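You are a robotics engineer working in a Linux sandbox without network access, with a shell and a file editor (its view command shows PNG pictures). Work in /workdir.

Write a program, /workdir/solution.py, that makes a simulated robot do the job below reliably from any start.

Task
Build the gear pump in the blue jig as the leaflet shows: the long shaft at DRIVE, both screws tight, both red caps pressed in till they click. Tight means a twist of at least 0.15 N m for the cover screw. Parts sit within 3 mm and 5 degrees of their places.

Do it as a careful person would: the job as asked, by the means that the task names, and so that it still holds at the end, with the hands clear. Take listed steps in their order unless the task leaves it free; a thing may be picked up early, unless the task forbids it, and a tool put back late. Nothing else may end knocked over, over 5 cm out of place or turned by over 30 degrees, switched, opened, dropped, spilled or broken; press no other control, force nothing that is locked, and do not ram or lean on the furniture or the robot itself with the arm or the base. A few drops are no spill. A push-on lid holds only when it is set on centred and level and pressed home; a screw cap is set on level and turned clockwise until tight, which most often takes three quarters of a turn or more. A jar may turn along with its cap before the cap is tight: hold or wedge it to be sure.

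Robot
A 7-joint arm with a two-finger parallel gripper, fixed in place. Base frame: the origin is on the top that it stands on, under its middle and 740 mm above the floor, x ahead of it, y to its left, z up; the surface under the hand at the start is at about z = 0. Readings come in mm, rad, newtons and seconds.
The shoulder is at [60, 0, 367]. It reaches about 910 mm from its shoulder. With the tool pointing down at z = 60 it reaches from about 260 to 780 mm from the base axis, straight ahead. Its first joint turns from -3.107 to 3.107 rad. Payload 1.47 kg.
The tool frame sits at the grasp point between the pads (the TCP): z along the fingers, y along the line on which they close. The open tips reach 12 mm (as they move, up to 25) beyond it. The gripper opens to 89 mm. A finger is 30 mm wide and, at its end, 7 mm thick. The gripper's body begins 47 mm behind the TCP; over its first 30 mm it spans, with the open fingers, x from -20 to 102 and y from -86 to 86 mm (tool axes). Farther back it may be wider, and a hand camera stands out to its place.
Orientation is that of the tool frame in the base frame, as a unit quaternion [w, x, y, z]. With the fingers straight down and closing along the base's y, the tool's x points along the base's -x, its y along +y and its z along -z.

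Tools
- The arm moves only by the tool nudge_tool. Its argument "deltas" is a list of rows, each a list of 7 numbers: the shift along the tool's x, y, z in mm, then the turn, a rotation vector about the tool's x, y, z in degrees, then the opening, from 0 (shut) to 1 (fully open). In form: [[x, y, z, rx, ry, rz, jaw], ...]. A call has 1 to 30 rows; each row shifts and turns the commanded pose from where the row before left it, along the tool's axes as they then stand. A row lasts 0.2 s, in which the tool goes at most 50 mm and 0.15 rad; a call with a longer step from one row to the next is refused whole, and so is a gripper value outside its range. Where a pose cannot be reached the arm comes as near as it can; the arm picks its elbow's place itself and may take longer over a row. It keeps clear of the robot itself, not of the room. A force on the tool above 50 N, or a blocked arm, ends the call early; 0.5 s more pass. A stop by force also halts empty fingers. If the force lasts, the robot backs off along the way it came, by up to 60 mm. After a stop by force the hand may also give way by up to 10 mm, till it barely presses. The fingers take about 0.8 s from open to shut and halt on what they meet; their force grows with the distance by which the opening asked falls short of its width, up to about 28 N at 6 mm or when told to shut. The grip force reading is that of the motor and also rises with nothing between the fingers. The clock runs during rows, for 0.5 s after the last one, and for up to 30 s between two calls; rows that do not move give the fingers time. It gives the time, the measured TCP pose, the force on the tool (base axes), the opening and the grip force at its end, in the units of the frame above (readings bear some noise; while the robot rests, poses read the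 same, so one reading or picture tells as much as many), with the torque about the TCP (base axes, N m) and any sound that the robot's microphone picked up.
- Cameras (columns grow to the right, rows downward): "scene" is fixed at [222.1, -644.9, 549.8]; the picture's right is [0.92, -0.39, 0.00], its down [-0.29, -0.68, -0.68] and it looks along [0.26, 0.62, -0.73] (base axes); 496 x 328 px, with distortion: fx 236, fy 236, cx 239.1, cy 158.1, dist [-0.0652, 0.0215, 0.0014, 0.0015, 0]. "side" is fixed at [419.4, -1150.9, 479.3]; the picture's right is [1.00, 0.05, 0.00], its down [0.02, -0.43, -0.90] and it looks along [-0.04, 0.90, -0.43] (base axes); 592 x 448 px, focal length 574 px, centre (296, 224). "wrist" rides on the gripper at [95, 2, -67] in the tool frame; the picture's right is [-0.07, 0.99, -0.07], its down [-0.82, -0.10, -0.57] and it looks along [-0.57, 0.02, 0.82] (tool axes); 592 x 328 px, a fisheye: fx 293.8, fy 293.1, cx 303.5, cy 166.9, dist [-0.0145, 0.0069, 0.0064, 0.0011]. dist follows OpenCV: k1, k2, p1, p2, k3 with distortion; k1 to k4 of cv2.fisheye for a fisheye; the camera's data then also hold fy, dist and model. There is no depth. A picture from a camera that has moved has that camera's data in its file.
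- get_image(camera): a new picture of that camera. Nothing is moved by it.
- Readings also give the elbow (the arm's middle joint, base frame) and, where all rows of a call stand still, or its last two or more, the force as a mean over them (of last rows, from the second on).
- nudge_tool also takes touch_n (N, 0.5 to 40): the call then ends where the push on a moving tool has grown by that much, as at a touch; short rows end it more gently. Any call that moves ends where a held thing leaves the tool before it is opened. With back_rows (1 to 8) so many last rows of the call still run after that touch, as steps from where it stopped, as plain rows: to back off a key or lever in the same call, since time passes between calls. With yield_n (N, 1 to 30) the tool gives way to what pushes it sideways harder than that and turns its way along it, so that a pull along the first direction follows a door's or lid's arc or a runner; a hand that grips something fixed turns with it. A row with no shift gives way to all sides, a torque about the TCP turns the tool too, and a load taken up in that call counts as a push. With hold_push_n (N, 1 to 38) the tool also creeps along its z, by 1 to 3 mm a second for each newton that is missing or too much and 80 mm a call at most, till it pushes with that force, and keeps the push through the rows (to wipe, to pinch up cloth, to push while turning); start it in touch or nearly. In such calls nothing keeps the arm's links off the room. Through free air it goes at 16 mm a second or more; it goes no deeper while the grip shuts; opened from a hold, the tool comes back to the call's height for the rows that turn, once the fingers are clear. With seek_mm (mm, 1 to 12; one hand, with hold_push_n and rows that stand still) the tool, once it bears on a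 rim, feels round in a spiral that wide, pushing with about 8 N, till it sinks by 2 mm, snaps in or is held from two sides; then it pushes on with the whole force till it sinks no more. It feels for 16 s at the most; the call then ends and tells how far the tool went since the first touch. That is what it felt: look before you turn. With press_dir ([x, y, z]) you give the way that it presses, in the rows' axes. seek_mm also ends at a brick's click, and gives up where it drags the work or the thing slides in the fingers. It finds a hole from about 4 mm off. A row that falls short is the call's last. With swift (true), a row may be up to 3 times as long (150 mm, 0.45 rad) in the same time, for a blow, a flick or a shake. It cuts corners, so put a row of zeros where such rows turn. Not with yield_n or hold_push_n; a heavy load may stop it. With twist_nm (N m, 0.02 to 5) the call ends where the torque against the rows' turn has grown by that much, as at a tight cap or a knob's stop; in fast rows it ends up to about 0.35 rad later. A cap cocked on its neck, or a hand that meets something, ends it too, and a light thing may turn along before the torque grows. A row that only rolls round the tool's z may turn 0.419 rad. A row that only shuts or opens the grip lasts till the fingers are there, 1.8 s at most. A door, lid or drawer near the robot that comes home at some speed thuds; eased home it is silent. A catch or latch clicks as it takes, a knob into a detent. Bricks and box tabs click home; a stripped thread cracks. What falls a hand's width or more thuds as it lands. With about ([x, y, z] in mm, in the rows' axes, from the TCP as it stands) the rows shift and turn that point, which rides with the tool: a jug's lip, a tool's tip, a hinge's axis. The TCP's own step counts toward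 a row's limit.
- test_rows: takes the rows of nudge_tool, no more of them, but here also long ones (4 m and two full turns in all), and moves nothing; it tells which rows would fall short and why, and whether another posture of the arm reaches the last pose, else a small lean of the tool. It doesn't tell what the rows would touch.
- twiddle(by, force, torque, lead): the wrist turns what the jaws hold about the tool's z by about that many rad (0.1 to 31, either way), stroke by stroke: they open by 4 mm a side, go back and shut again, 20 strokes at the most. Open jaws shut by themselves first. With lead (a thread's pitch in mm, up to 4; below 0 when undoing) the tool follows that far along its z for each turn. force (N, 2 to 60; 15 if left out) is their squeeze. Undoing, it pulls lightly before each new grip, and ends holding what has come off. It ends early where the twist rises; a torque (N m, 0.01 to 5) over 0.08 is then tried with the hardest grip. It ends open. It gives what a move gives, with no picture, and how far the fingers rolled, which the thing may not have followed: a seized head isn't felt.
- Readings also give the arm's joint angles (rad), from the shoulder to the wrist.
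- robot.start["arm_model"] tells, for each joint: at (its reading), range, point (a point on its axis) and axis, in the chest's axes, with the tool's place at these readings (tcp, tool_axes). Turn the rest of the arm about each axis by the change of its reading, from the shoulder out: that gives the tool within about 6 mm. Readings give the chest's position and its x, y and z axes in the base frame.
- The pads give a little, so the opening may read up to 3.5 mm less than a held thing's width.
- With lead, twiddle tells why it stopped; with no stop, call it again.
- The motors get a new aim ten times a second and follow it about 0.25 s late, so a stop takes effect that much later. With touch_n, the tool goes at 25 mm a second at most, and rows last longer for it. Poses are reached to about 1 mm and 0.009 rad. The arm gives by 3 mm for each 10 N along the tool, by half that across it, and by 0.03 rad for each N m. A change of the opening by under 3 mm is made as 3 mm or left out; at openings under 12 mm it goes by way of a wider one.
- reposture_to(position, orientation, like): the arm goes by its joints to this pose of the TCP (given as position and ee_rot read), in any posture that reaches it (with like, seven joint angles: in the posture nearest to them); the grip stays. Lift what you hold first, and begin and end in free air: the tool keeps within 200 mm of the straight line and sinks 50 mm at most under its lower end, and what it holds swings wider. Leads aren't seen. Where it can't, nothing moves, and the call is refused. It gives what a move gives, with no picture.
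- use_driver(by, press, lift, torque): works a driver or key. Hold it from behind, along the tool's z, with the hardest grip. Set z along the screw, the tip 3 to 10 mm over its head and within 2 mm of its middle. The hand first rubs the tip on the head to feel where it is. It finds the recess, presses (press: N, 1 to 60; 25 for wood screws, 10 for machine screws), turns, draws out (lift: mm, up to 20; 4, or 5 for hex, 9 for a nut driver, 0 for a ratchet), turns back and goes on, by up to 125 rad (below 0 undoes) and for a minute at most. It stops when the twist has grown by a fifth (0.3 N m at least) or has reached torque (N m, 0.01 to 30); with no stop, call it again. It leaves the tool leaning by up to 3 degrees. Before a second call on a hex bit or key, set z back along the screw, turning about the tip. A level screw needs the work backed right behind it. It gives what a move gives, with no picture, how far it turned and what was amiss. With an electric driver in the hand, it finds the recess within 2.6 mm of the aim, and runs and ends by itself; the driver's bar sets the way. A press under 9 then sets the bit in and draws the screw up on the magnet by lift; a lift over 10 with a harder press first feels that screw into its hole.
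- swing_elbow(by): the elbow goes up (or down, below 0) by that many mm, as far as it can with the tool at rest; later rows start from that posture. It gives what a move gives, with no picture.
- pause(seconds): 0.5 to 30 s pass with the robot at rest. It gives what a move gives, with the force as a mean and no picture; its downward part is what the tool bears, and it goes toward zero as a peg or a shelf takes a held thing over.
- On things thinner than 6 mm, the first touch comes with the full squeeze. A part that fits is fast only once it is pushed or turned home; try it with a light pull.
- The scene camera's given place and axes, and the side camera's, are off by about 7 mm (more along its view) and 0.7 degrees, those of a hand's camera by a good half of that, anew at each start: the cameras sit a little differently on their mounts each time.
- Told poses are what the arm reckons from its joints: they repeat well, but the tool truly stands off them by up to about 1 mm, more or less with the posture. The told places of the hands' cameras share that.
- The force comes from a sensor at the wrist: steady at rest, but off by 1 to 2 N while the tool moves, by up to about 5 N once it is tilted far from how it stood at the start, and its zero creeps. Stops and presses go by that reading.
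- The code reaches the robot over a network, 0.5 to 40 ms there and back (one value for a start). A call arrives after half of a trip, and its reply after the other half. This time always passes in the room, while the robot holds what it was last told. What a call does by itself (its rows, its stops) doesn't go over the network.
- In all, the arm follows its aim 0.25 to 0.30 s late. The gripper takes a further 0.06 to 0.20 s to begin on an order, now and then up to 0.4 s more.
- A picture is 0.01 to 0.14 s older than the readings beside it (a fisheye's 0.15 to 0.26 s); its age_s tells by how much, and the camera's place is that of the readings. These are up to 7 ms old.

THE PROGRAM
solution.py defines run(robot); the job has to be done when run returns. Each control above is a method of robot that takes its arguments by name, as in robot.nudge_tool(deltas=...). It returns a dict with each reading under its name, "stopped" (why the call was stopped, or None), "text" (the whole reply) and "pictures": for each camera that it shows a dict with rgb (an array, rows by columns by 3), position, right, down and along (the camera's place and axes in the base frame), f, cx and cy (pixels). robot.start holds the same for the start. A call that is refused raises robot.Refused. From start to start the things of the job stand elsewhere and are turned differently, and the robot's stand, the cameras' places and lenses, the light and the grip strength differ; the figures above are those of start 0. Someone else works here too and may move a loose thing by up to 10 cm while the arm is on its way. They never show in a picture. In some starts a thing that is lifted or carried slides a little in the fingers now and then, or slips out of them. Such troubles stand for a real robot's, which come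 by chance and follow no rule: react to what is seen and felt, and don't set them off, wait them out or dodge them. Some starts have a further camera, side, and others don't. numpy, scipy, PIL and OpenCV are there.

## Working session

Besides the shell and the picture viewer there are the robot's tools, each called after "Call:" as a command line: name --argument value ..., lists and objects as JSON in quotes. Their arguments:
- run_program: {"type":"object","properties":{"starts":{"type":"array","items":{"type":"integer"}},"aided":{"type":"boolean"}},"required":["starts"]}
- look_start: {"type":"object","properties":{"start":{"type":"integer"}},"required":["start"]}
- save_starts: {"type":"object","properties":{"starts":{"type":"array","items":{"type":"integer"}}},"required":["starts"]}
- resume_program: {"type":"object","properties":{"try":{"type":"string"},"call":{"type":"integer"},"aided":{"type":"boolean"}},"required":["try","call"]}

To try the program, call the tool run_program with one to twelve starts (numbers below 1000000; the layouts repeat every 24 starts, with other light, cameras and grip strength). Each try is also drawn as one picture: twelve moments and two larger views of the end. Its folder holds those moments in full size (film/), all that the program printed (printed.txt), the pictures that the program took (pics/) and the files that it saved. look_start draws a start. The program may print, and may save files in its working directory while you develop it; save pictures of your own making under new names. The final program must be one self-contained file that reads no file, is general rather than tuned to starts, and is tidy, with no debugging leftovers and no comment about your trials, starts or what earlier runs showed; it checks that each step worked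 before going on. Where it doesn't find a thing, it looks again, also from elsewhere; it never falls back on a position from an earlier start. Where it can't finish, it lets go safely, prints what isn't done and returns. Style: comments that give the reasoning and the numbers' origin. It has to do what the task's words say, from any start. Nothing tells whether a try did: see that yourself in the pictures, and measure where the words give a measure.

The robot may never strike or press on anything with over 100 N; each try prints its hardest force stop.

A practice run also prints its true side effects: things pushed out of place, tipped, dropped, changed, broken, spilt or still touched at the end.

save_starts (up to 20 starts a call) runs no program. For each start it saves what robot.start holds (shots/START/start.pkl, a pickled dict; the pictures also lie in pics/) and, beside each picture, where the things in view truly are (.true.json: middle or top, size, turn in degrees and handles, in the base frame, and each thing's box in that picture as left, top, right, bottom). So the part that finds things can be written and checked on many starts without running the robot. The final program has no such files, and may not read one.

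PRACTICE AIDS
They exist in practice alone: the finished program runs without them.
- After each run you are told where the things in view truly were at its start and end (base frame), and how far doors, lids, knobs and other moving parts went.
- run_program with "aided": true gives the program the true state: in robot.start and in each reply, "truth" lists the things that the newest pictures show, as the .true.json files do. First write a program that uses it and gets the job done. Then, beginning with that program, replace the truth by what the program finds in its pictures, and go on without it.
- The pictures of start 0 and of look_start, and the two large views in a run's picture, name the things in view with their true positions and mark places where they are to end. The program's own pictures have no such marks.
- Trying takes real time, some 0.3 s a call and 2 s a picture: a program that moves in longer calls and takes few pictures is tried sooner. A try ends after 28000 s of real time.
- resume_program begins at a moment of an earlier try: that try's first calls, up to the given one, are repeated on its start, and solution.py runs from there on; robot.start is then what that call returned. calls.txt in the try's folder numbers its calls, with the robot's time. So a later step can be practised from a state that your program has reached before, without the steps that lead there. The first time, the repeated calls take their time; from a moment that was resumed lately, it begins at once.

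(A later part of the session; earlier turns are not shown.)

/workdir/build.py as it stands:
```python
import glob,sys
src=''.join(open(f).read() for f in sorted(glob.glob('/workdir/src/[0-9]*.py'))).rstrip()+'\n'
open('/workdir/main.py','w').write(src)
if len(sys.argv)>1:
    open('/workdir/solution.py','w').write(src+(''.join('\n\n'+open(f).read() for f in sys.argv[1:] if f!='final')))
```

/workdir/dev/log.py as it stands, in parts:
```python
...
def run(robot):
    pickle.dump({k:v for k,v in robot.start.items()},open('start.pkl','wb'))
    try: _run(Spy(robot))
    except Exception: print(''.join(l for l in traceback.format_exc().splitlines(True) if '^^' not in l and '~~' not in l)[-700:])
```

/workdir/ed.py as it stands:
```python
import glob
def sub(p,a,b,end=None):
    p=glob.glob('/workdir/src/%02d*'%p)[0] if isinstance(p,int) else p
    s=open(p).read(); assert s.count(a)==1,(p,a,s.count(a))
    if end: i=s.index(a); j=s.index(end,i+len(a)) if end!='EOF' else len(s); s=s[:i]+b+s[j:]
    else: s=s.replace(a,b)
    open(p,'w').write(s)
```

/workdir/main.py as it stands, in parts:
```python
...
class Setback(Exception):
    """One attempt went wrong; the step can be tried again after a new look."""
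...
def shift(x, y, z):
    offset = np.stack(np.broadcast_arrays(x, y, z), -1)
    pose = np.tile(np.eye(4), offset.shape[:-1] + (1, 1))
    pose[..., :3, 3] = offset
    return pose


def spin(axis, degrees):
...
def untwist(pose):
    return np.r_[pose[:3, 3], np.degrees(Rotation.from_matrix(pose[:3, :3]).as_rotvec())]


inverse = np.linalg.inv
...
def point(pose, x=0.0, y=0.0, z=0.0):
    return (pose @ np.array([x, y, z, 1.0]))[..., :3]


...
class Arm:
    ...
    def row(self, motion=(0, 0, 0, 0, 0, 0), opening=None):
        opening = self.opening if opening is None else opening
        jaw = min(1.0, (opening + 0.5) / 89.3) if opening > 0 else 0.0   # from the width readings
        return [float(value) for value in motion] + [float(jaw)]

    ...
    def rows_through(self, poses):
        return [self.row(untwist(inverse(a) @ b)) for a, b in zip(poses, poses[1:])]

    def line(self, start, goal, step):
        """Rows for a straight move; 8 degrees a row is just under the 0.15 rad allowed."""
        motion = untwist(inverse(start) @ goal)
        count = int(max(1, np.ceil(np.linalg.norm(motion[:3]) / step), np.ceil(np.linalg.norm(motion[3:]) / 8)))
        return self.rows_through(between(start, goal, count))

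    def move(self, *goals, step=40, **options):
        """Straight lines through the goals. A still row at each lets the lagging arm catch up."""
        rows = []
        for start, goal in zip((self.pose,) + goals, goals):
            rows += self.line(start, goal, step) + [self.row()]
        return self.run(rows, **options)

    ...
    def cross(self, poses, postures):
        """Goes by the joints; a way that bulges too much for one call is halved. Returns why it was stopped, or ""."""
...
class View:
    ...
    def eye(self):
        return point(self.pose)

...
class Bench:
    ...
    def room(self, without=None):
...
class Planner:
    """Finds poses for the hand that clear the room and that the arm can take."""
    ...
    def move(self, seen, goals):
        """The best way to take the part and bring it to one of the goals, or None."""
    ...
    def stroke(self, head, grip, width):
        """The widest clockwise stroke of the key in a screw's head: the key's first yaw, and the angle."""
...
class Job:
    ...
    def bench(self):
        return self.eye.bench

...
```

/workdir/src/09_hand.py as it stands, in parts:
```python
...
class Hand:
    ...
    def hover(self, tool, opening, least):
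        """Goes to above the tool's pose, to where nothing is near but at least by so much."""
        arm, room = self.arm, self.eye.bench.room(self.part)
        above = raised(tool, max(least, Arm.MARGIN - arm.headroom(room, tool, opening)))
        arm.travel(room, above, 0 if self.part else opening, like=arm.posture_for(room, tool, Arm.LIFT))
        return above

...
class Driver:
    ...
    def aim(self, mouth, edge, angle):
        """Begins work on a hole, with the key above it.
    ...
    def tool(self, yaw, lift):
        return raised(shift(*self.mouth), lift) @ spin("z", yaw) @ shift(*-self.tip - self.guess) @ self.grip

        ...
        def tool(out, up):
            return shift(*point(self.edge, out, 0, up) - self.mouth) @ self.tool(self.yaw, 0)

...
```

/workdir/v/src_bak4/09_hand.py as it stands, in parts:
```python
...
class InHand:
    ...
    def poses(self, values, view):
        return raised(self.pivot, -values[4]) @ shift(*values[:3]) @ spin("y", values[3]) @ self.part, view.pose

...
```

```bash
cd /workdir && cp -r src v/src_bak10 && cat > e90.py <<'E'
from ed import sub
sub(3,'''        self.force, self.torque = np.array([reply["contact_force"], reply["wrist_torque"]]) - self.zero
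''','''        self.force = reply["contact_force"] - self.zero
        self.torque = reply["wrist_torque"] + np.cross(self.SENSOR * self.pose[:3, 2], self.zero) / 1000
''')
sub(3,'''        self.zero = np.zeros((2, 3))    # the force and the torque that the wrist reads in free air
''','''        self.zero = np.zeros(3)         # the force that the wrist reads in free air
''')
sub(3,'''    LIFT = 70           # from where it works, the hand must be able to rise by so much
''','''    LIFT = 70           # from where it works, the hand must be able to rise by so much
    SENSOR = 150        # in free air the torque reads as if the force's error acted this far behind the TCP
''')
sub(3,'''        self.zero = self.zero + [self.force, self.torque]
''','''        self.zero = self.zero + self.force
''')
sub(3,'''        postures = postures[there & (np.abs(postures[:, 2]) < 0.6)]
''','''        # With the upper arm upright and the wrist straight, a small step sideways takes a lurch of the whole arm.
        postures = postures[there & (np.abs(postures[:, 2]) < 0.6) & (np.hypot(postures[:, 1], postures[:, 5]) > 0.25)]
''')
sub(9,'''        pump, move = self.eye.bench.pump, self.move
        first, angle = Planner(self.arm, self.eye.bench.room(self.part)).stroke(head, move.grip, move.width)
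        self.hover(shift(*head) @ spin("z", first) @ move.grip, move.width, 35)
        self.driver.aim(head, pump @ spin("z", 180 * (point(inverse(pump), *head)[0] < 0)) @ shift(46, 0, 52), angle)
''','''        bench, move = self.eye.bench, self.move
        first, angle = Planner(self.arm, bench.room(self.part)).stroke(head, move.grip, move.width)
        self.hover(shift(*head) @ spin("z", first) @ move.grip, move.width, 35)
        # The cover's front edge is bare between the shaft seal and the dowel's hole.
        self.driver.aim(head, bench.pump @ shift(-25, -27, 52) @ spin("z", -90), angle)
''')
sub(9,'''        arm, middle = self.arm, self.first - self.angle / 2
''','''        arm, middle = self.arm, self.first - min(self.angle / 2, 85)
''')
sub(9,'''            arm.run(arm.line(arm.pose, tool(out, -3.5), 4) + 3 * [arm.row()])
            forces''','''            self.go(tool(out, -3.5)[None], rests=3)
            forces''')
sub(9,'''    def swing(self, yaw):
        """Swings round above the hole."""
''','''    def go(self, poses, rests=1):
        """Through the poses, which have to be in free air or nearly."""
        arm = self.arm
        stopped = arm.run(arm.line(arm.pose, poses[0], 10) + arm.rows_through(poses) + rests * [arm.row()])
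        if stopped or np.abs(untwist(inverse(arm.pose) @ poses[-1])).max() > 6:
            raise Setback(f"the hand did not get to its pose with the key ({stopped})")

    def swing(self, yaw):
        """Swings round above the hole."""
        self.go(self.tool(np.linspace(self.yaw, yaw, int(abs(yaw - self.yaw) / 8) + 2), max(self.CLEAR, -self.depth)))
        self.yaw = yaw

''',end='    def set_down')
E
PYTHONPATH=. python3 e90.py && python3 build.py dev/log.py && grep -n "def go" -A22 src/09_hand.py; ./tn 055_start85 0 9999 | cut -c1-190 | head -50
```

```text
387:    def go(self, poses, rests=1):
388-        """Through the poses, which have to be in free air or nearly."""
389-        arm = self.arm
390-        stopped = arm.run(arm.line(arm.pose, poses[0], 10) + arm.rows_through(poses) + rests * [arm.row()])
391-        if stopped or np.abs(untwist(inverse(arm.pose) @ poses[-1])).max() > 6:
392-            raise Setback(f"the hand did not get to its pose with the key ({stopped})")
393-
394-    def swing(self, yaw):
395-        """Swings round above the hole."""
396-        self.go(self.tool(np.linspace(self.yaw, yaw, int(abs(yaw - self.yaw) / 8) + 2), max(self.CLEAR, -self.depth)))
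397-        self.yaw = yaw
398-
399-    def set_down(self):
400-        """Goes back to the stroke's start, and lowers the tip till it bears."""
401-        arm, above = self.arm, self.tool(self.first, self.CLEAR)
402-        self.swing(self.first)
403-        if self.depth > -self.CLEAR - 2 or not arm.feel(above, step=5):
404-            arm.settle(above)
405-            arm.tare()
406-            arm.feel(self.tool(self.yaw, -2 * self.SOCKET))
407-
408-    def turn(self, angle, **options):
409-        """Turns clockwise. On the way it gives in to side forces and makes up the push along the screw."""
413  PRINT drive gear: it does not seem to be where it was|702  -60 d4.6 [0. 0.] [32.4 -17.3 64.8]|703  -120 d4.6 [0.2 0.4] [32.7 -17. 64.6]
704  -180 d4.8 [0.2 -0.] [32.8 -16.6 64.4]|705  -240 d4.7 [0.2 -0.3] [33. -16.3 64.2]|712  -60 d4.9 [0.2 -0.5] [33.1 -16.3 64.]
713  -120 d4.7 [0.3 -0.6] [33.3 -16.3 63.7]|714  -180 d4.6 [0.3 -0.6] [33.3 -16.3 63.5]|715  -240 d4.7 [0.3 -0.5] [33.2 -16.3 63.3]
722  -60 d4.5 [0.3 -0.5] [33.2 -16.3 63.1]|723  -120 d4.5 [0.4 -0.5] [33.3 -16.2 62.9]|724  -180 d4.8 [0.4 -0.5] [33.3 -16.3 62.7]
725  -240 d4.8 [0.4 -0.5] [33.2 -16.3 62.5]|733  -60 d4.6 [0.4 -0.5] [33.2 -16.3 62.3]|734  -120 d4.6 [0.4 -0.4] [33.2 -16.3 62.1]
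735  -180 d4.8 [0.4 -0.4] [33.2 -16.3 61.9]|736  -240 d4.7 [0.5 -0.4] [33.2 -16.3 61.7]|742  -60 d-1.2 [0.5 -0.4] [33.2 -16.3 61.7]
760  FELT [0.5 -0.8 -6.3]|765  -60 d1.3 [0.5 -0.8] [33.2 -16.3 61.7]|766  -120 d2.7 [0.5 -0.8] [33.2 -16.3 61.5]
767  -180 d3.1 [0.3 -0.6] [33.3 -16.1 61.2]|768  -240 d5.0 [0. 0.2] [32.7 -16.7 61.]|776  -60 d4.8 [0.3 -0.] [32.9 -16.4 60.8]
777  -120 d4.8 [0.4 -0.] [33. -16.3 60.6]|778  -180 d4.8 [0.5 0.] [33.1 -16.3 60.4]|779  -240 d5.1 [0.5 0.] [33.1 -16.3 60.2]
786  -9 d2.2 [0.5 0.] [33.1 -16.3 60.2] S|787  -14 d2.7 [0.5 0.] [33.1 -16.3 60.2] S|788  TURN 6 -19 d2.7 [0.5 0.] [33.1 -16.3 60.2]
789  TURN 6 -25 d2.8 [0.5 0.] [33.1 -16.3 60.2]|800  -60 d-0.4 [0.5 0.] [-33.6 14.7 64.8]|817  FELT [0.5 -0.3 -6.5]
821  -60 d0.3 [0.5 -0.3] [-33.6 14.7 64.8]|828  -60 d-0.0 [0.5 0.9] [-33.6 14.7 64.8]|835  -60 d-0.0 [0.5 -1.5] [-33.6 14.7 64.8]
840  -60 d1.0 [1.6 0.3] [-33.6 14.7 64.8]|841  -120 d1.0 [1.6 0.3] [-33.6 14.7 64.8]|848  -60 d0.1 [-0.5 -0.9] [-33.6 14.7 64.8]
854  -60 d-0.0 [1.6 -0.9] [-33.6 14.7 64.8]|860  -60 d0.1 [-0.5 0.3] [-33.6 14.7 64.8]|867  -60 d1.1 [0.5 2.1] [-33.6 14.7 64.8]
868  -120 d2.8 [0.5 2.1] [-33.6 14.7 64.6]|869  -180 d4.9 [0.5 1.5] [-34.1 14.6 64.4]|870  -240 d4.8 [1.2 0.1] [-33.1 15.7 64.2]
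876  -60 d3.1 [1.2 -0.2] [-32.8 15.7 64.]|877  -120 d3.4 [1.2 -0.2] [-32.9 15.7 63.8]|878  -180 d4.9 [1.1 -0.1] [-32.9 15.8 63.5]
879  -240 d4.8 [1.1 -0.2] [-32.9 15.8 63.3]|887  -60 d5.0 [1.1 -0.2] [-32.8 15.8 63.1]|888  -120 d4.9 [1.1 -0.2] [-32.8 15.8 62.9]
889  -180 d4.9 [1.1 -0.2] [-32.8 15.8 62.7]|890  -240 d5.0 [1.1 -0.2] [-32.8 15.9 62.5]|898  -60 d-4.3 [1.1 -0.2] [-32.8 15.8 62.5]
915  FELT [1.1 -1. -15.8]|915  PRINT tightening the screws: the key has slid in the fi|940  FELT [1.1 0.5 -15.6]
945  STOWED d45.9 [2.4 -1.2 1.5]|975  -60 d-9.1 [0. 0.] [-33.5 15.3 62.2]|993  FELT [0. -0.1 -9.1]
999  -60 d1.4 [0. -0.1] [-33.5 15.3 62.2]|1000  -120 d2.3 [0. -0.1] [-33.5 15.3 62.2]|1005  -60 d0.1 [0. 1.1] [-33.5 15.3 62.2]
1010  -60 d0.3 [0. -1.3] [-33.5 15.3 62.2]|1017  -60 d0.4 [1. 0.5] [-33.5 15.3 62.2]|1024  -60 d0.4 [-1. -0.7] [-33.5 15.3 62.2]
1029  -60 d1.1 [1. -0.7] [-33.5 15.3 62.2]|1030  -120 d1.3 [1. -0.7] [-33.5 15.3 62.2]|1037  -60 d0.4 [-1. 0.5] [-33.5 15.3 62.2]
1042  -60 d0.4 [0. 2.3] [-33.5 15.3 62.2]|1059  FELT [0. -0.6 -9.2]|1064  -60 d0.6 [0. -0.6] [-33.5 15.3 62.2]
1070  -60 d0.4 [0. 1.8] [-33.5 15.3 62.2]|1076  -60 d0.4 [0. -3.] [-33.5 15.3 62.2]|1081  -60 d5.2 [2.4 -0.6] [-33.5 15.3 62.]
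1082  -120 d5.4 [2.3 -0.1] [-33.5 15.8 61.8]|1083  -180 d5.4 [1.7 -0.2] [-32.8 15.9 61.6]|1084  -240 d5.5 [1.6 -0.4] [-32.7 16. 61.4]
1091  -60 d5.4 [1.5 -0.3] [-32.7 15.9 61.2]|1092  -120 d5.3 [1.5 -0.3] [-32.8 15.9 60.9]|1093  -180 d5.4 [1.5 -0.3] [-32.8 15.9 60.7]
1094  -240 d5.4 [1.4 -0.4] [-32.7 15.9 60.5]|1101  -60 d-2.4 [1.5 -0.4] [-32.7 15.9 60.5]|1118  FELT [1.5 -1.5 -17.2]
1118  PRINT tightening the screws: the key has slid in the f|1126  STOWED d46.4 [0. 0.2 0.6]|1157  -60 d0.7 [0. 0.] [-34.2 15. 60.]
1175  FELT [0. 0. -0.3]|1179  -60 d-0.0 [0. 0.] [-34.2 15. 60.]|1185  -60 d0.2 [0. 1.2] [-34.2 15. 60.]
1190  -60 d-0.1 [0. -1.2] [-34.2 15. 60.]|1195  -60 d0.2 [1. 0.6] [-34.2 15. 60.]|1202  -60 d0.1 [-1. -0.6] [-34.2 15. 60.]
1207  -60 d0.4 [1. -0.6] [-34.2 15. 60.]|1214  -60 d0.2 [-1. 0.6] [-34.2 15. 60.]|1219  -60 d0.1 [0. 2.4] [-34.2 15. 60.]
1237  FELT [0. 0.1 -0.2]|1243  -60 d-0.1 [0. 0.1] [-34.2 15. 60.]|1249  -60 d-0.3 [0. 2.5] [-34.2 15. 60.]
1256  -60 d-0.0 [0. -2.3] [-34.2 15. 60.]|1263  -28 d2.3 [2.4 0.1] [-34.2 15. 60.] S|1264  -34 d2.6 [2.4 0.1] [-34.2 15. 60.] S
1265  TURN 6 -40 d3.4 [2.4 -0.] [-34.2 14.9 60.]|1277  STOWED d46.1 [2.3 3.3 1.2]|1407  PRINT The pump is built.
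```

```bash
cd /workdir && time ./par t19.py 0 1 2 4 5 6 7 8 9 10 11 12 13 14 15 16 17 18 19 20 22 23 27 2>&1 | cut -c1-200
```

```text
0 7s 
2 19s 
5 9s 
7 6s 
9 8s idler gear T54[ 317 -118] a45 LUS
11 6s 
13 7s 
15 7s 
17 17s 
19 7s 
22 8s cap T90[119   0] a-40 LPS
27 24s cap T90[262  30] a147 LUS
1 12s cap T90[140  29] a158 LPS
4 21s 
6 7s 
8 24s cap T90[115  51] a-26 LPS
10 8s 
12 13s screw T86[355  28] a9 RLS
14 12s 
16 8s 
18 20s 
20 7s 
23 8s 
real	2m20.322s
user	4m21.171s
sys	0m1.023s
```

Call:
run_program --starts '[103,105,113,99,91,92,93,94,95,96]'

```text
start 103: the program ran to its end; ended at 1338 s after 873 calls; force stops 0; side effects: none; picture: runs/056_start103/film.png
truly, at the start (base frame, mm): pump end plate middle [537.0, 114.0, 8.0], turned 124.0 degrees; pump housing middle [609.0, -126.0, 8.0], turned 158.0 degrees; drive gear middle [708.0, -207.0, 32.0], turned -144.0 degrees; idler gear middle [867.0, -117.0, 19.0], turned -109.0 degrees; pump cover middle [356.0, -16.0, 7.0], turned 4.0 degrees; bearing bush middle [513.0, -137.0, 6.0], turned 104.0 degrees; pump dowel middle [712.0, -21.0, 24.0], turned 2.0 degrees; bearing bush middle [641.0, 12.0, 6.0], turned -163.0 degrees; pump dowel middle [756.0, -19.0, 24.0], turned 2.0 degrees; cover screw middle [790.0, 32.0, 4.0], turned -40.0 degrees; cover screw middle [859.0, 29.0, 4.0], turned -76.0 degrees; port cap middle [659.0, -41.0, 7.0], turned 98.0 degrees; port cap middle [745.0, 70.0, 17.0], turned 2.0 degrees; leaflet middle [529.0, 329.0, 131.0], turned -2.0 degrees; yellow hex key middle [860.0, 79.0, 61.0], turned 2.0 degrees
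truly, at the end (base frame, mm): pump end plate middle [552.0, -7.0, 18.0], turned -178.0 degrees; pump housing middle [552.0, -7.0, 36.0], turned -179.0 degrees; drive gear middle [540.0, -7.0, 48.0], turned -100.0 degrees; idler gear middle [565.0, -6.0, 35.0], turned -58.0 degrees; pump cover middle [552.0, -7.0, 53.0], turned 2.0 degrees; bearing bush middle [540.0, -7.0, 20.0], turned 119.0 degrees; pump dowel middle [520.0, -24.0, 34.0], turned -8.0 degrees; bearing bush middle [565.0, -6.0, 20.0], turned -163.0 degrees; pump dowel middle [585.0, 10.0, 34.0], turned 9.0 degrees; cover screw middle [586.0, -22.0, 45.0], turned -128.0 degrees; cover screw middle [519.0, 9.0, 45.0], turned -170.0 degrees; port cap middle [553.0, -24.0, 63.0], turned -88.0 degrees; port cap middle [552.0, 11.0, 63.0], turned 25.0 degrees; leaflet middle [529.0, 329.0, 131.0], turned -2.0 degrees; yellow hex key middle [859.0, 80.0, 61.0], turned 2.0 degrees
[871] The pump is built.

start 105: the program ran to its end; ended at 1487 s after 975 calls; force stops 0; side effects: none; picture: runs/056_start105/film.png
truly, at the start (base frame, mm): pump end plate middle [449.0, -181.0, 7.0], turned -31.0 degrees; pump housing middle [257.0, -169.0, 7.0], turned -71.0 degrees; drive gear middle [393.0, -426.0, 32.0], turned 165.0 degrees; idler gear middle [599.0, -584.0, 14.0], turned -85.0 degrees; pump cover middle [300.0, -345.0, 7.0], turned -71.0 degrees; bearing bush middle [415.0, -501.0, 5.0], turned 152.0 degrees; pump dowel middle [541.0, -407.0, 23.0], turned -40.0 degrees; bearing bush middle [290.0, -253.0, 5.0], turned 149.0 degrees; pump dowel middle [574.0, -435.0, 23.0], turned -40.0 degrees; cover screw middle [570.0, -485.0, 3.0], turned -94.0 degrees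; cover screw middle [667.0, -526.0, 3.0], turned -48.0 degrees; port cap middle [536.0, -356.0, 6.0], turned 23.0 degrees; port cap middle [626.0, -361.0, 16.0], turned -40.0 degrees; leaflet middle [574.0, 0.0, 130.0], turned -33.0 degrees; yellow hex key middle [717.0, -431.0, 60.0], turned -40.0 degrees
truly, at the end (base frame, mm): pump end plate middle [431.0, -290.0, 17.0], turned -40.0 degrees; pump housing middle [431.0, -290.0, 35.0], turned -40.0 degrees; drive gear middle [421.0, -282.0, 48.0], turned -156.0 degrees; idler gear middle [440.0, -298.0, 35.0], turned -49.0 degrees; pump cover middle [431.0, -290.0, 53.0], turned -40.0 degrees; bearing bush middle [440.0, -298.0, 19.0], turned 172.0 degrees; pump dowel middle [395.0, -281.0, 33.0], turned -40.0 degrees; bearing bush middle [421.0, -282.0, 19.0], turned 159.0 degrees; pump dowel middle [466.0, -299.0, 33.0], turned -40.0 degrees; cover screw middle [446.0, -324.0, 44.0], turned -151.0 degrees; cover screw middle [416.0, -257.0, 44.0], turned 131.0 degrees; port cap middle [419.0, -303.0, 62.0], turned -117.0 degrees; port cap middle [442.0, -277.0, 62.0], turned -21.0 degrees; leaflet middle [574.0, 0.0, 130.0], turned -33.0 degrees; yellow hex key middle [718.0, -430.0, 60.0], turned -40.0 degrees
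[973] The pump is built.

start 113: the program ran to its end; ended at 1387 s after 925 calls; force stops 0; side effects: none; picture: runs/056_start113/film.png
truly, at the start (base frame, mm): pump end plate middle [359.0, -396.0, 2.0], turned -75.0 degrees; pump housing middle [434.0, -157.0, 2.0], turned -46.0 degrees; drive gear middle [455.0, -533.0, 26.0], turned -38.0 degrees; idler gear middle [558.0, -617.0, 13.0], turned 94.0 degrees; pump cover middle [591.0, -248.0, 1.0], turned 159.0 degrees; bearing bush middle [447.0, -363.0, 0.0], turned 8.0 degrees; pump dowel middle [576.0, -403.0, 18.0], turned -39.0 degrees; bearing bush middle [204.0, -134.0, 0.0], turned -9.0 degrees; pump dowel middle [610.0, -431.0, 18.0], turned -39.0 degrees; cover screw middle [594.0, -491.0, -2.0], turned 19.0 degrees; cover screw middle [479.0, -495.0, -2.0], turned -159.0 degrees; port cap middle [470.0, -428.0, 1.0], turned -124.0 degrees; port cap middle [660.0, -356.0, 11.0], turned -39.0 degrees; yellow hex key middle [753.0, -424.0, 55.0], turned -39.0 degrees; leaflet middle [602.0, 8.0, 125.0], turned -42.0 degrees
truly, at the end (base frame, mm): pump end plate middle [465.0, -288.0, 12.0], turned -39.0 degrees; pump housing middle [464.0, -288.0, 30.0], turned -39.0 degrees; drive gear middle [454.0, -280.0, 42.0], turned 12.0 degrees; idler gear middle [474.0, -296.0, 29.0], turned 109.0 degrees; pump cover middle [464.0, -288.0, 47.0], turned -39.0 degrees; bearing bush middle [455.0, -280.0, 14.0], turned 15.0 degrees; pump dowel middle [428.0, -280.0, 28.0], turned -39.0 degrees; bearing bush middle [474.0, -296.0, 14.0], turned -28.0 degrees; pump dowel middle [500.0, -297.0, 28.0], turned -29.0 degrees; cover screw middle [449.0, -255.0, 38.0],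 turned 117.0 degrees; cover screw middle [480.0, -321.0, 38.0], turned -111.0 degrees; port cap middle [453.0, -302.0, 57.0], turned -128.0 degrees; port cap middle [475.0, -275.0, 57.0], turned -28.0 degrees; leaflet middle [602.0, 8.0, 125.0], turned -42.0 degrees; yellow hex key middle [752.0, -424.0, 55.0], turned -39.0 degrees
[555] screw: it does not seem to be where it was
[923] The pump is built.

start 99: the program ran to its end; ended at 1675 s after 1086 calls; force stops 0; side effects: none; picture: runs/056_start99/film.png
truly, at the start (base frame, mm): pump end plate middle [770.0, 164.0, 0.0], turned 12.0 degrees; pump housing middle [692.0, 30.0, 0.0], turned -21.0 degrees; drive gear middle [487.0, 340.0, 25.0], turned -41.0 degrees; idler gear middle [432.0, 382.0, 12.0], turned -170.0 degrees; pump cover middle [755.0, 355.0, 0.0], turned 167.0 degrees; bearing bush middle [603.0, 99.0, -2.0], turned -138.0 degrees; pump dowel middle [400.0, 225.0, 16.0], turned 178.0 degrees; bearing bush middle [579.0, 277.0, -2.0], turned -130.0 degrees; pump dowel middle [356.0, 226.0, 16.0], turned 178.0 degrees; cover screw middle [411.0, 39.0, -4.0], turned 163.0 degrees; cover screw middle [253.0, 79.0, -4.0], turned -75.0 degrees; port cap middle [367.0, 28.0, -1.0], turned -89.0 degrees; port cap middle [295.0, 179.0, -1.0], turned 145.0 degrees; yellow hex key middle [246.0, 135.0, 53.0], turned 178.0 degrees
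truly, at the end (base frame, mm): pump end plate middle [558.0, 199.0, 10.0], turned -2.0 degrees; pump housing middle [558.0, 199.0, 28.0], turned -2.0 degrees; drive gear middle [570.0, 199.0, 41.0], turned -58.0 degrees; idler gear middle [545.0, 200.0, 28.0], turned 145.0 degrees; pump cover middle [558.0, 199.0, 46.0], turned 177.0 degrees; bearing bush middle [545.0, 200.0, 12.0], turned -121.0 degrees; pump dowel middle [592.0, 214.0, 26.0], turned 169.0 degrees; bearing bush middle [570.0, 199.0, 12.0], turned -134.0 degrees; pump dowel middle [524.0, 185.0, 26.0], turned 163.0 degrees; cover screw middle [525.0, 217.0, 37.0], turned -164.0 degrees; cover screw middle [590.0, 182.0, 37.0], turned 89.0 degrees; port cap middle [559.0, 216.0, 55.0], turned 106.0 degrees; port cap middle [557.0, 181.0, 55.0], turned 112.0 degrees; yellow hex key middle [246.0, 134.0, 53.0], turned -172.0 degrees; leaflet middle [573.0, -118.0, 124.0], turned 176.0 degrees
[447] screw: it does not seem to be where it was
[787] tightening the screws: the key has slid in the fingers and is taken anew
[1084] The pump is built.

start 91: the program ran to its end; ended at 1631 s after 1071 calls; force stops 1, the hardest at 50 N; side effects: none; picture: runs/056_start91/film.png
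truly, at the start (base frame, mm): pump end plate middle [303.0, -197.0, 8.0], turned 176.0 degrees; pump housing middle [178.0, -380.0, 8.0], turned -136.0 degrees; drive gear middle [215.0, -527.0, 33.0], turned -77.0 degrees; idler gear middle [402.0, -615.0, 20.0], turned -45.0 degrees; pump cover middle [118.0, -256.0, 8.0], turned 75.0 degrees; bearing bush middle [226.0, -458.0, 6.0], turned 9.0 degrees; pump dowel middle [340.0, -424.0, 24.0], turned -49.0 degrees; bearing bush middle [36.0, -312.0, 6.0], turned 77.0 degrees; pump dowel middle [368.0, -457.0, 24.0], turned -49.0 degrees; cover screw middle [331.0, -493.0, 4.0], turned -99.0 degrees; cover screw middle [407.0, -552.0, 4.0], turned -140.0 degrees; port cap middle [419.0, -241.0, 7.0], turned 115.0 degrees; port cap middle [366.0, -409.0, 7.0], turned 169.0 degrees; leaflet middle [443.0, -65.0, 132.0], turned -48.0 degrees
truly, at the end (base frame, mm): pump end plate middle [250.0, -290.0, 18.0], turned 130.0 degrees; pump housing middle [251.0, -290.0, 36.0], turned -50.0 degrees; drive gear middle [242.0, -281.0, 49.0], turned -28.0 degrees; idler gear middle [259.0, -300.0, 36.0], turned -19.0 degrees; pump cover middle [251.0, -290.0, 54.0], turned -50.0 degrees; bearing bush middle [258.0, -300.0, 20.0], turned 19.0 degrees; pump dowel middle [217.0, -275.0, 34.0], turned -46.0 degrees; bearing bush middle [242.0, -281.0, 20.0], turned 106.0 degrees; pump dowel middle [284.0, -305.0, 34.0], turned -43.0 degrees; cover screw middle [260.0, -326.0, 45.0], turned 180.0 degrees; cover screw middle [241.0, -255.0, 45.0], turned -12.0 degrees; port cap middle [237.0, -302.0, 63.0], turned -141.0 degrees; port cap middle [264.0, -279.0, 63.0], turned -10.0 degrees; leaflet middle [443.0, -65.0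, 132.0], turned -48.0 degrees; yellow hex key middle [510.0, -476.0, 61.0], turned -49.0 degrees
[524] screw: the part slipped out of the fingers
[870] tightening the screws: the key has slid in the fingers and is taken anew
[1069] The pump is built.

start 92: the program ran to its end; ended at 1366 s after 867 calls; force stops 0; side effects: none; picture: runs/056_start92/film.png
truly, at the start (base frame, mm): pump end plate middle [202.0, -384.0, 4.0], turned 52.0 degrees; pump housing middle [126.0, -323.0, 4.0], turned 65.0 degrees; drive gear middle [331.0, -400.0, 28.0], turned -94.0 degrees; idler gear middle [412.0, -591.0, 15.0], turned 22.0 degrees; pump cover middle [373.0, -176.0, 3.0], turned -33.0 degrees; bearing bush middle [391.0, -357.0, 2.0], turned -164.0 degrees; pump dowel middle [437.0, -406.0, 20.0], turned -41.0 degrees; bearing bush middle [245.0, -114.0, 2.0], turned 90.0 degrees; pump dowel middle [470.0, -434.0, 20.0], turned -41.0 degrees; cover screw middle [573.0, -313.0, 0.0], turned 16.0 degrees; cover screw middle [537.0, -492.0, 23.0], turned -41.0 degrees; port cap middle [442.0, -234.0, 3.0], turned -118.0 degrees; port cap middle [504.0, -238.0, 3.0], turned 32.0 degrees; yellow hex key middle [613.0, -432.0, 57.0], turned -41.0 degrees; leaflet middle [557.0, -58.0, 127.0], turned -49.0 degrees
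truly, at the end (base frame, mm): pump end plate middle [329.0, -287.0, 14.0], turned 139.0 degrees; pump housing middle [329.0, -287.0, 32.0], turned 139.0 degrees; drive gear middle [320.0, -278.0, 44.0], turned -53.0 degrees; idler gear middle [338.0, -295.0, 31.0], turned 59.0 degrees; pump cover middle [329.0, -287.0, 49.0], turned -40.0 degrees; bearing bush middle [339.0, -295.0, 16.0], turned -165.0 degrees; pump dowel middle [294.0, -277.0, 30.0], turned -48.0 degrees; bearing bush middle [320.0, -278.0, 16.0], turned 107.0 degrees; pump dowel middle [364.0, -296.0, 30.0], turned -36.0 degrees; cover screw middle [315.0, -253.0, 41.0], turned 109.0 degrees; cover screw middle [344.0, -321.0, 41.0], turned -44.0 degrees; port cap middle [318.0, -300.0, 59.0], turned -130.0 degrees; port cap middle [340.0, -273.0, 59.0], turned -10.0 degrees; leaflet middle [557.0, -58.0, 127.0], turned -49.0 degrees; yellow hex key middle [614.0, -431.0, 57.0], turned -41.0 degrees
[865] The pump is built.

start 93: the program ran to its end; ended at 1479 s after 975 calls; force stops 0; side effects: none; picture: runs/056_start93/film.png
truly, at the start (base frame, mm): pump end plate middle [191.0, -442.0, 8.0], turned 71.0 degrees; pump housing middle [288.0, -209.0, 8.0], turned -152.0 degrees; drive gear middle [270.0, -517.0, 33.0], turned 149.0 degrees; idler gear middle [453.0, -568.0, 20.0], turned 175.0 degrees; pump cover middle [114.0, -357.0, 8.0], turned 108.0 degrees; bearing bush middle [416.0, -341.0, 6.0], turned 8.0 degrees; pump dowel middle [406.0, -470.0, 24.0], turned -41.0 degrees; bearing bush middle [338.0, -307.0, 6.0], turned -125.0 degrees; pump dowel middle [439.0, -499.0, 24.0], turned -41.0 degrees; cover screw middle [545.0, -399.0,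 4.0], turned 63.0 degrees; cover screw middle [503.0, -586.0, 4.0], turned -103.0 degrees; port cap middle [355.0, -261.0, 7.0], turned -35.0 degrees; port cap middle [514.0, -320.0, 7.0], turned 113.0 degrees; leaflet middle [516.0, -97.0, 132.0], turned -31.0 degrees; yellow hex key middle [582.0, -497.0, 61.0], turned -41.0 degrees
truly, at the end (base frame, mm): pump end plate middle [299.0, -350.0, 18.0], turned 139.0 degrees; pump housing middle [298.0, -350.0, 36.0], turned 139.0 degrees; drive gear middle [289.0, -342.0, 49.0], turned -153.0 degrees; idler gear middle [308.0, -359.0, 36.0], turned -162.0 degrees; pump cover middle [299.0, -351.0, 54.0], turned -40.0 degrees; bearing bush middle [308.0, -358.0, 20.0], turned -3.0 degrees; pump dowel middle [263.0, -341.0, 34.0], turned -45.0 degrees; bearing bush middle [289.0, -342.0, 20.0], turned -46.0 degrees; pump dowel middle [334.0, -360.0, 34.0], turned -37.0 degrees; cover screw middle [313.0, -384.0, 45.0], turned -161.0 degrees; cover screw middle [284.0, -317.0, 45.0], turned 80.0 degrees; port cap middle [287.0, -364.0, 63.0], turned -172.0 degrees; port cap middle [310.0, -337.0, 63.0], turned 8.0 degrees; leaflet middle [516.0, -97.0, 132.0], turned -31.0 degrees; yellow hex key middle [582.0, -497.0, 61.0], turned -41.0 degrees
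[189] bush: the fingers met something on their way down
[205] bush: the fingers met something on their way down
[218] bush: the fingers met something on their way down
[973] The pump is built.

start 94: the program ran to its end; ended at 1627 s after 1046 calls; force stops 0; side effects: none; picture: runs/056_start94/film.png
truly, at the start (base frame, mm): pump end plate middle [204.0, -271.0, 7.0], turned 89.0 degrees; pump housing middle [351.0, -101.0, 7.0], turned -140.0 degrees; drive gear middle [242.0, -367.0, 32.0], turned 74.0 degrees; idler gear middle [312.0, -476.0, 19.0], turned -56.0 degrees; pump cover middle [243.0, -80.0, 6.0], turned -143.0 degrees; bearing bush middle [369.0, -342.0, 5.0], turned 106.0 degrees; pump dowel middle [417.0, -378.0, 23.0], turned -51.0 degrees; bearing bush middle [383.0, -202.0, 5.0], turned -122.0 degrees; pump dowel middle [445.0, -412.0, 23.0], turned -51.0 degrees; cover screw middle [499.0, -431.0, 3.0], turned -106.0 degrees; cover screw middle [350.0, -550.0, 3.0], turned -95.0 degrees; port cap middle [407.0, -334.0, 6.0], turned 89.0 degrees; port cap middle [461.0, -216.0, 6.0], turned 155.0 degrees; leaflet middle [605.0, -76.0, 130.0], turned -57.0 degrees
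truly, at the end (base frame, mm): pump end plate middle [332.0, -242.0, 17.0], turned 129.0 degrees; pump housing middle [332.0, -242.0, 35.0], turned 129.0 degrees; drive gear middle [324.0, -232.0, 48.0], turned 114.0 degrees; idler gear middle [339.0, -251.0, 35.0], turned -18.0 degrees; pump cover middle [332.0, -241.0, 52.0], turned -51.0 degrees; bearing bush middle [340.0, -251.0, 19.0], turned 127.0 degrees; pump dowel middle [298.0, -226.0, 33.0], turned -48.0 degrees; bearing bush middle [324.0, -232.0, 19.0], turned 153.0 degrees; pump dowel middle [365.0, -257.0, 33.0], turned -49.0 degrees; cover screw middle [340.0, -277.0, 44.0], turned -11.0 degrees; cover screw middle [324.0, -206.0, 44.0], turned 112.0 degrees; port cap middle [345.0, -230.0, 62.0], turned -54.0 degrees; port cap middle [318.0, -252.0, 62.0], turned -130.0 degrees; leaflet middle [605.0, -76.0, 130.0], turned -57.0 degrees; yellow hex key middle [586.0, -435.0, 60.0], turned -51.0 degrees
[358] drive gear: the part slipped out of the fingers
[1044] The pump is built.

start 95: the program ran to its end; ended at 2046 s after 1396 calls; force stops 0; side effects: none; picture: runs/056_start95/film.png
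truly, at the start (base frame, mm): pump end plate middle [401.0, -167.0, 3.0], turned 169.0 degrees; pump housing middle [240.0, -203.0, 3.0], turned 161.0 degrees; drive gear middle [322.0, -493.0, 28.0], turned 175.0 degrees; idler gear middle [430.0, -547.0, 15.0], turned 83.0 degrees; pump cover middle [276.0, -401.0, 3.0], turned 171.0 degrees; bearing bush middle [332.0, -331.0, 1.0], turned -159.0 degrees; pump dowel middle [464.0, -385.0, 19.0], turned -43.0 degrees; bearing bush middle [560.0, -273.0, 1.0], turned 100.0 degrees; pump dowel middle [497.0, -415.0, 19.0], turned -43.0 degrees; cover screw middle [517.0, -570.0, -1.0], turned -142.0 degrees; cover screw middle [479.0, -612.0, -1.0], turned -58.0 degrees; port cap middle [499.0, -235.0, 2.0], turned -37.0 degrees; port cap middle [510.0, -350.0, 2.0], turned -79.0 degrees
truly, at the end (base frame, mm): pump end plate middle [361.0, -262.0, 13.0], turned 137.0 degrees; pump housing middle [360.0, -263.0, 31.0], turned 137.0 degrees; drive gear middle [351.0, -254.0, 44.0], turned -143.0 degrees; idler gear middle [369.0, -271.0, 31.0], turned 112.0 degrees; pump cover middle [361.0, -262.0, 49.0], turned -43.0 degrees; bearing bush middle [351.0, -254.0, 15.0], turned -154.0 degrees; pump dowel middle [326.0, -252.0, 30.0], turned -42.0 degrees; bearing bush middle [370.0, -271.0, 16.0], turned 103.0 degrees; pump dowel middle [396.0, -273.0, 30.0], turned -27.0 degrees; cover screw middle [374.0, -297.0, 40.0], turned -6.0 degrees; cover screw middle [347.0, -228.0, 40.0], turned 82.0 degrees; port cap middle [349.0, -275.0, 58.0], turned -133.0 degrees; port cap middle [373.0, -250.0, 59.0], turned 161.0 degrees; leaflet middle [555.0, -45.0, 127.0], turned -49.0 degrees; yellow hex key middle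 [640.0, -418.0, 56.0], turned 137.0 degrees
[98] end plate: the part slipped out of the fingers
[115] end plate: the part slipped out of the fingers
[131] end plate: the part slipped out of the fingers
[228] bush: the part slipped out of the fingers
[393] housing: the part slipped out of the fingers
[632] screw: the part slipped out of the fingers
[755] tightening the screws: the part slipped out of the fingers
[1065] tightening the screws: the key has slid in the fingers and is taken anew
[1394] The pump is built.

start 96: the program ran to its end; ended at 1500 s after 989 calls; force stops 0; side effects: none; picture: runs/056_start96/film.png
truly, at the start (base frame, mm): pump end plate middle [342.0, -153.0, 9.0], turned 149.0 degrees; pump housing middle [196.0, -393.0, 9.0], turned -89.0 degrees; drive gear middle [283.0, -495.0, 34.0], turned 156.0 degrees; idler gear middle [419.0, -570.0, 27.0], turned -46.0 degrees; pump cover middle [159.0, -193.0, 9.0], turned -30.0 degrees; bearing bush middle [317.0, -226.0, 7.0], turned 28.0 degrees; pump dowel middle [435.0, -456.0, 25.0], turned -46.0 degrees; bearing bush middle [330.0, -565.0, 7.0], turned -9.0 degrees; pump dowel middle [466.0, -488.0, 25.0], turned -46.0 degrees; cover screw middle [445.0, -400.0, 5.0], turned -140.0 degrees; cover screw middle [480.0, -621.0, 5.0], turned 113.0 degrees; port cap middle [425.0, -273.0, 8.0], turned 129.0 degrees; port cap middle [525.0, -420.0, 18.0], turned -46.0 degrees; yellow hex key middle [608.0, -500.0, 62.0], turned -46.0 degrees; leaflet middle [598.0, -152.0, 132.0], turned -40.0 degrees
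truly, at the end (base frame, mm): pump end plate middle [340.0, -328.0, 19.0], turned 133.0 degrees; pump housing middle [340.0, -327.0, 37.0], turned -47.0 degrees; drive gear middle [331.0, -318.0, 50.0], turned -150.0 degrees; idler gear middle [348.0, -336.0, 37.0], turned -33.0 degrees; pump cover middle [340.0, -327.0, 55.0], turned -47.0 degrees; bearing bush middle [331.0, -318.0, 21.0], turned 51.0 degrees; pump dowel middle [306.0, -314.0, 35.0], turned -44.0 degrees; bearing bush middle [348.0, -336.0, 21.0], turned 11.0 degrees; pump dowel middle [374.0, -340.0, 35.0], turned -47.0 degrees; cover screw middle [351.0, -363.0, 46.0], turned -154.0 degrees; cover screw middle [329.0, -292.0, 46.0], turned -13.0 degrees; port cap middle [327.0, -339.0, 64.0], turned -137.0 degrees; port cap middle [353.0, -315.0, 64.0], turned -32.0 degrees; leaflet middle [598.0, -152.0, 132.0], turned -40.0 degrees; yellow hex key middle [608.0, -500.0, 62.0], turned -46.0 degrees
[107] end plate: the part slipped out of the fingers
[753] tightening the screws: the key has slid in the fingers and is taken anew
[987] The pump is built.
```

```bash
cd /workdir && cp solution.py v/solution_056.py && grep -n "above 50\|stopped" runs/056_start91/log.txt | grep -v "/feel\|/turn" | cut -c1-330; ./lg 056_start91 512 530 | cut -c1-170; for s in 103 105 113 99 91 92 93 94 95 96; do echo $s $(grep -c "TURN 60" runs/056_start$s/log.txt) $(grep -c "TURN 6 " runs/056_start$s/log.txt) $(grep -c "TURN -2 " runs/056_start$s/log.txt) felt $(grep FELT runs/056_start$s/log.txt | sed 's/.*FELT//; s/  */ /g' | tr -d '\n') tight $(grep "TURN 6" runs/056_start$s/log.txt | sed -E 's/.*twist ([-0-9.]+).*/\1/' | awk '$1>=0.3'); done
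```

```text
352: 319  429.3    fit/advance/insert/lower/press/ease [-0.4 -0.  45.8] F [ 1.4 -0.7 -3.9] T 0.12 0.05 -0.02 w 54.1 stopped in row 3: the force on the tool passed its limit at 50 N (the readings are from after the stop); the commanded pose is now the measured one
895: 784 1163.2 TURN 60 yaw -220 depth 5.3 twist -0.01 F [ 0.2 -0.3  2. ] tip [-0.6  0.9] head [ 32.4 -16.3  60.4] stopped in row 8: the torque g
1069: 922 1425.2 TURN 60 yaw -46 depth 4.6 twist -0.02 F [0.  0.3 1. ] tip [0.1 0.7] head [-33.4  16.6  59.9] stopped in row 9: the torque g
 513 698.7 fit/find/close_views/picture PIC
 513 698.7 RECOGNISE 2 views 1s screw [299.8 -53. -4.2] T85 ev6.5
 513 698.7 MOVE screw 0s seat=None pick h91 l0 place h-134 l0 w48.0 open58.0 short-0.0 top in tool [-2. 23.9 16.2] [-17.2 -113.3 -6.1]
 514 702.7 fit/advance/take/approach/hover/travel/cross [299.4 -54.2 45.] F [0.5 -0.1 -0.3] T 0.02 0.06 0.00 w 0.0 
 515 703.7 fit/advance/take/approach/hover/travel [300.2 -55.7 46.2] F [0.2 -0.5 0.1] T 0.08 0.02 -0.01 w 57.9 
 516 704.6 fit/advance/take/approach/settle [299.9 -54.9 45.] F [0.2 -0.6 0.1] T 0.09 0.02 0.00 w 57.9 
 518 705.4 fit/advance/take/check_still_there/picture PIC
 519 708.3 fit/advance/take/grasp/feel [300.2 -55.2 11.] F [0. -0.3 0.8] T 0.05 0.00 0.01 w 57.9 stopped in row 11: the force on the tool changed by a
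 520 709.2 fit/advance/take/grasp [299.7 -55.2 13.] F [0. -0.7 -0.2] T 0.10 -0.02 0.00 w 57.9 
 521 710.9 fit/advance/take/grasp/jaws [299.8 -55.3 13.] F [0.1 -0.7 -0.1] T 0.09 -0.01 0.00 w 48.3 
 522 712.8 fit/advance/take/withdraw [299.9 -55.2 39.] F [0.2 -0.4 -0.5] T 0.06 0.01 0.00 w 48.3 
 523 714.0 fit/advance/lay_down/hover/travel/glide [299.8 -55.1 70.] F [0. -0.5 -0.2] T 0.08 0.00 0.00 w 48.3 
 524 717.2 fit/advance/lay_down/hover/travel/cross [49.3 -133.3 69.4] F [-0.8 -0.3 -0.7] T 0.06 -0.07 0.00 w 14.4 the held thing left the tool; the co
 524 717.2 PRINT screw: the part slipped out of the fingers
 525 718.5 fit/find/close_views/travel/glide [50.7 -132.4 85.] F [0.2 -0.5 -0.1] T 0.07 0.02 0.00 w 0.0 
 526 721.7 fit/find/close_views/travel/cross [15.9 -85.5 90.4] F [-0.2 -0.8 -0.1] T 0.11 -0.04 -0.01 w 0.0 
 527 722.6 fit/find/close_views/travel [14.6 -85.2 90.4] F [0. -0.4 0.5] T 0.09 -0.04 0.00 w 0.0 
 529 723.4 fit/find/close_views/picture PIC
 530 727.1 fit/find/close_views/travel/cross [-7.3 -133.2 92.4] F [0. -0.6 -0.3] T 0.07 -0.03 0.04 w 0.0 
103 52 4 2 felt [ 0.6 1.2 -0.2] tight 0.39 0.31
105 55 4 2 felt [ 0.6 -0.4 -0.4] [ 0.6 -0.1 -0.8] [ 0.8 -0.2 -0.5] tight 0.35 0.33
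113 55 2 12 felt [ 0.4 0.8 -0.2] tight 0.32 0.32
99 57 5 2 felt [ 0. -0.4 -0.2] [-0.4 -3.7 -6.5] [-0.2 -6.1 -9.7] [ 0.1 -9.3 -12.3] [ 0. -0.4 0.2] tight 0.38 0.33
91 57 5 2 felt [ 0. 1.2 -0.5] [ 0. 1.4 -5.4] [ -0.3 1.3 -10.5] [ -0.4 1.5 -10.5] [ -0.5 0.6 -12.7] tight 0.30 0.38
92 53 3 2 felt [ 0.5 0.5 -0. ] tight 0.31 0.35
93 53 6 4 felt [-0.1 0.6 -0.2] tight 0.32 0.36
94 57 5 3 felt [ 0. -0.2 -0.2] [-0.9 -0.4 -5.7] [-0.9 -0. -5.9] [ -1. -1. -11.2] tight 0.31 0.35
95 55 5 3 felt [ 0. -0.3 -4.7] [ 0.7 0.2 -8.7] [ 1.1 -0.7 -12.1] [ 1.1 -2.8 -12.1] [ 0.1 -0.7 -2.4] [ 0.4 -3.1 -8.6] tight 0.40 0.34
96 55 4 5 felt [ 0. -6.2 -10.5] [ 0.2 -9.8 -13.4] [-1. -1.6 -3.3] [-0.9 -2.3 -7.2] tight 0.33 0.31
```

```bash
cd /workdir && W=130 ./ev 056_start95 60 400 | grep -v RECOG | head -50; ./lg 056_start95 90 99; ./lg 056_start95 748 757
```

```text
 90 145.5 MOVE end plate 0s seat=(0, 0, 0) pick h-148 l0 place h-180 l0 w54.0 open64.0 short-0.0 [-0. 0. 8.1] [0. 0. 0.]
 98 157.0 PRINT end plate: the part slipped out of the fingers
 106 167.1 MOVE end plate 0s seat=(0, 0, 0) pick h-156 l0 place h-180 l0 w54.0 open61.0 short-0.0 [-8. 0. 16.1] [0. 0. 0.]
 115 179.4 PRINT end plate: the part slipped out of the fingers
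 123 186.4 MOVE end plate 0s seat=(0, 0, 0) pick h-178 l0 place h-180 l0 w54.0 open64.0 short-0.0 [-0. 0. 16.1] [0. 0. 0.]
 131 198.0 PRINT end plate: the part slipped out of the fingers
 141 212.8 MOVE end plate 0s seat=(0, 0, 0) pick h-173 l0 place h-180 l0 w54.0 open61.0 short-0.0 [-0. 0. 8.1] [0. 0. 0.]
 159 235.6 LOWERED end plate calls 5 off [-0.3 -0.4 -0.4 0.1 0.3 -0.3]
 165 244.2 TAMP end plate 0.1
 169 247.9 PUMP True [0.2 -0.3 -2. 0.4] slid [0.2 -0.3] q 0.88
 177 256.8 MOVE bush 1s seat=(-12.5, 0, 4) pick h179 l0 place h-175 l0 w18.0 open25.0 short8.5 [-0. 0. 18.] [-12.3 -0.3 4.]
 189 271.4 PUMP True [0.3 -0.2 -0.6 -0.2] slid [0.6 -0.1] q 0.88
 197 281.7 LOWERED bush calls 8 off [-0.8 -0.1 -0.3 0.1 -0.1 -0.2]
 208 295.0 TAMP bush -0.1
 211 297.5 PUMP True [0.1 -0.7 -1.2 0.1] slid [0.2 -0.7] q 0.88
 219 305.7 MOVE bush 0s seat=(12.5, 0, 4) pick h-169 l0 place h-178 l0 w18.0 open28.0 short8.5 [-0. 0. 18.] [12.6 -0.7 4.]
 228 317.9 PRINT bush: the part slipped out of the fingers
 253 345.1 MOVE bush 0s seat=(12.5, 0, 4) pick h-164 l0 place h-177 l0 w18.0 open28.0 short8.5 [-0. 0. 18.] [12.6 -0.7 4.]
 265 359.1 PUMP True [0.2 -0.3 -0. -0.7] slid [0.2 -0.3] q 0.85
 273 369.5 LOWERED bush calls 8 off [-0.9 0.1 -1.4 0.2 -0.3 0.3]
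 286 385.2 TAMP bush -0.1
 289 387.7 PUMP True [0.1 -0.4 -1.2 0.1] slid [0.2 -0.4] q 0.91
 297 395.9 MOVE dowel 0s seat=(-33, -16, 4) pick h-180 l0 place h-180 l0 w10.0 open20.0 short-0.0 [-0. 0. 2.8] [-32.8 -16.5 4.]
 307 409.5 PUMP True [-0. -0.8 -0.6 -0.1] slid [0.2 -0.9] q 0.88
 317 422.3 LOWERED dowel calls 10 off [-0.1 -0.2 -5.7 0.2 -0.2 0.3]
 328 435.8 TAMP dowel -0.3
 331 438.3 PUMP True [0.5 -0.5 -1. -0.1] slid [0.5 -0.5] q 0.88
 339 446.3 MOVE dowel 0s seat=(33, 16, 4) pick h-180 l-0 place h-178 l0 w10.0 open20.0 short-0.0 [-0. 0. 2.8] [33.5 15.5 4.]
 350 459.9 PUMP True [0.4 -0.1 -0. -0.5] slid [0.4 -0.1] q 0.85
 362 474.6 LOWERED dowel calls 12 off [-1.1 0.4 -0.1 0. -0.6 -0.4]
 370 485.2 TAMP dowel -0.0
 374 488.4 PUMP True [-0.8 -0.5 -0.9 -0.1] slid [-0.7 -0.5] q 0.86
 382 500.4 MOVE housing 0s seat=(0, 0, 18) pick h-156 l0 place h180 l0 w54.0 open64.0 short-0.0 [-0. 0. 8.1] [-0.8 -0.5 18.]
 393 515.8 PRINT housing: the part slipped out of the fingers
 90 145.5 fit/find/close_views/picture PIC
 90 145.5 RECOGNISE 2 views 0s end plate [-35.6 96.5 -1.] T0 ev14.8
 90 145.5 MOVE end plate 0s seat=(0, 0, 0) pick h-148 l0 place h-180 l0 w54.0 open64.0 short-0.0 top in tool [-0. 0. 8.1] [0. 0. 0.]
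 91 148.6 fit/advance/take/approach/hover/travel/cross [-35.6 96.5 41.1] F [-0.2 0.2 0.3] T -0.03 -0.03 -0.01 w 0.0 
 92 149.6 fit/advance/take/approach/hover/travel [-35.7 96.4 41.1] F [-0.1 0. 0.4] T 0.00 -0.02 -0.01 w 64.0 
 94 150.3 fit/advance/take/check_still_there/picture PIC
 95 152.1 fit/advance/take/grasp/feel [-35.3 96.7 16.6] F [-0.2 0.3 0.1] T -0.05 -0.03 -0.01 w 64.0 
 96 153.7 fit/advance/take/grasp/jaws [-35.4 96.7 16.6] F [-0.3 0.5 0.3] T -0.09 -0.03 -0.02 w 53.9 
 97 155.7 fit/advance/take/withdraw [-35.7 96.3 40.6] F [-0.2 0.1 -2.] T -0.02 -0.03 -0.01 w 53.9 
 98 157.0 fit/advance/insert/hover/travel/glide [-35.3 96.6 65.7] F [0. -0.2 0.] T 0.03 0.01 -0.01 w 22.4 stopped in row 3: the held thing left the to
 98 157.0 PRINT end plate: the part slipped out of the fingers
 99 159.7 fit/find/close_views/travel/cross [-85.9 104. 93.6] F [-0.7 -0.6 0.3] T 0.10 -0.10 0.04 w 0.0 
 748 994.7 tighten_screws/put_key_back/find/close_views/picture PIC
 748 994.7 RECOGNISE 2 views 2s hex key [309.5 74.9 52.] T-0 ev9.8
 749 998.4 tighten_screws/take/approach/hover/travel/glide [267.6 37.5 157.3] F [-1.1 0.5 -0.9] T -0.07 -0.21 -0.05 w 0.0 
 750 1000.1 tighten_screws/take/approach/hover/travel [309.5 75.1 148.] F [-0.3 0.3 -1.] T -0.05 -0.07 0.00 w 40.0 
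 751 1002.9 tighten_screws/take/grasp/feel [309.1 74.2 98.1] F [-0.5 0.4 -1.1] T -0.08 -0.09 0.01 w 40.0 
 752 1004.0 tighten_screws/take/grasp/jaws [309.2 74.1 98.1] F [-0.5 0.2 -0.9] T -0.07 -0.06 0.01 w 17.6 
 753 1006.7 tighten_screws/take/withdraw [309.5 74.6 151.8] F [-0.6 0.5 -1.8] T -0.09 -0.11 -0.01 w 17.6 
 754 1008.0 tighten_screws/drive/hover/travel/glide [309.5 75.1 168.5] F [-0.6 0.2 -1.6] T -0.04 -0.12 0.01 w 17.6 
 755 1011.1 tighten_screws/drive/hover/travel/cross [64.4 -14. 207.1] F [-0.5 0.9 -1.3] T -0.13 -0.08 0.00 w 0.0 the held thing left the tool; the com
 755 1011.1 PRINT tightening the screws: the part slipped out of the fingers
 756 1014.4 tighten_screws/fit/secure/tamp/hover/travel/cross [33.4 -16.9 159.3] F [-0.1 0.1 -1.1] T -0.02 -0.02 0.00 w 0.0 
 757 1015.5 tighten_screws/fit/secure/tamp/hover/travel [33.1 -16.4 113.7] F [-0.4 0.5 -1.4] T -0.07 -0.08 0.00 w 0.0 
```

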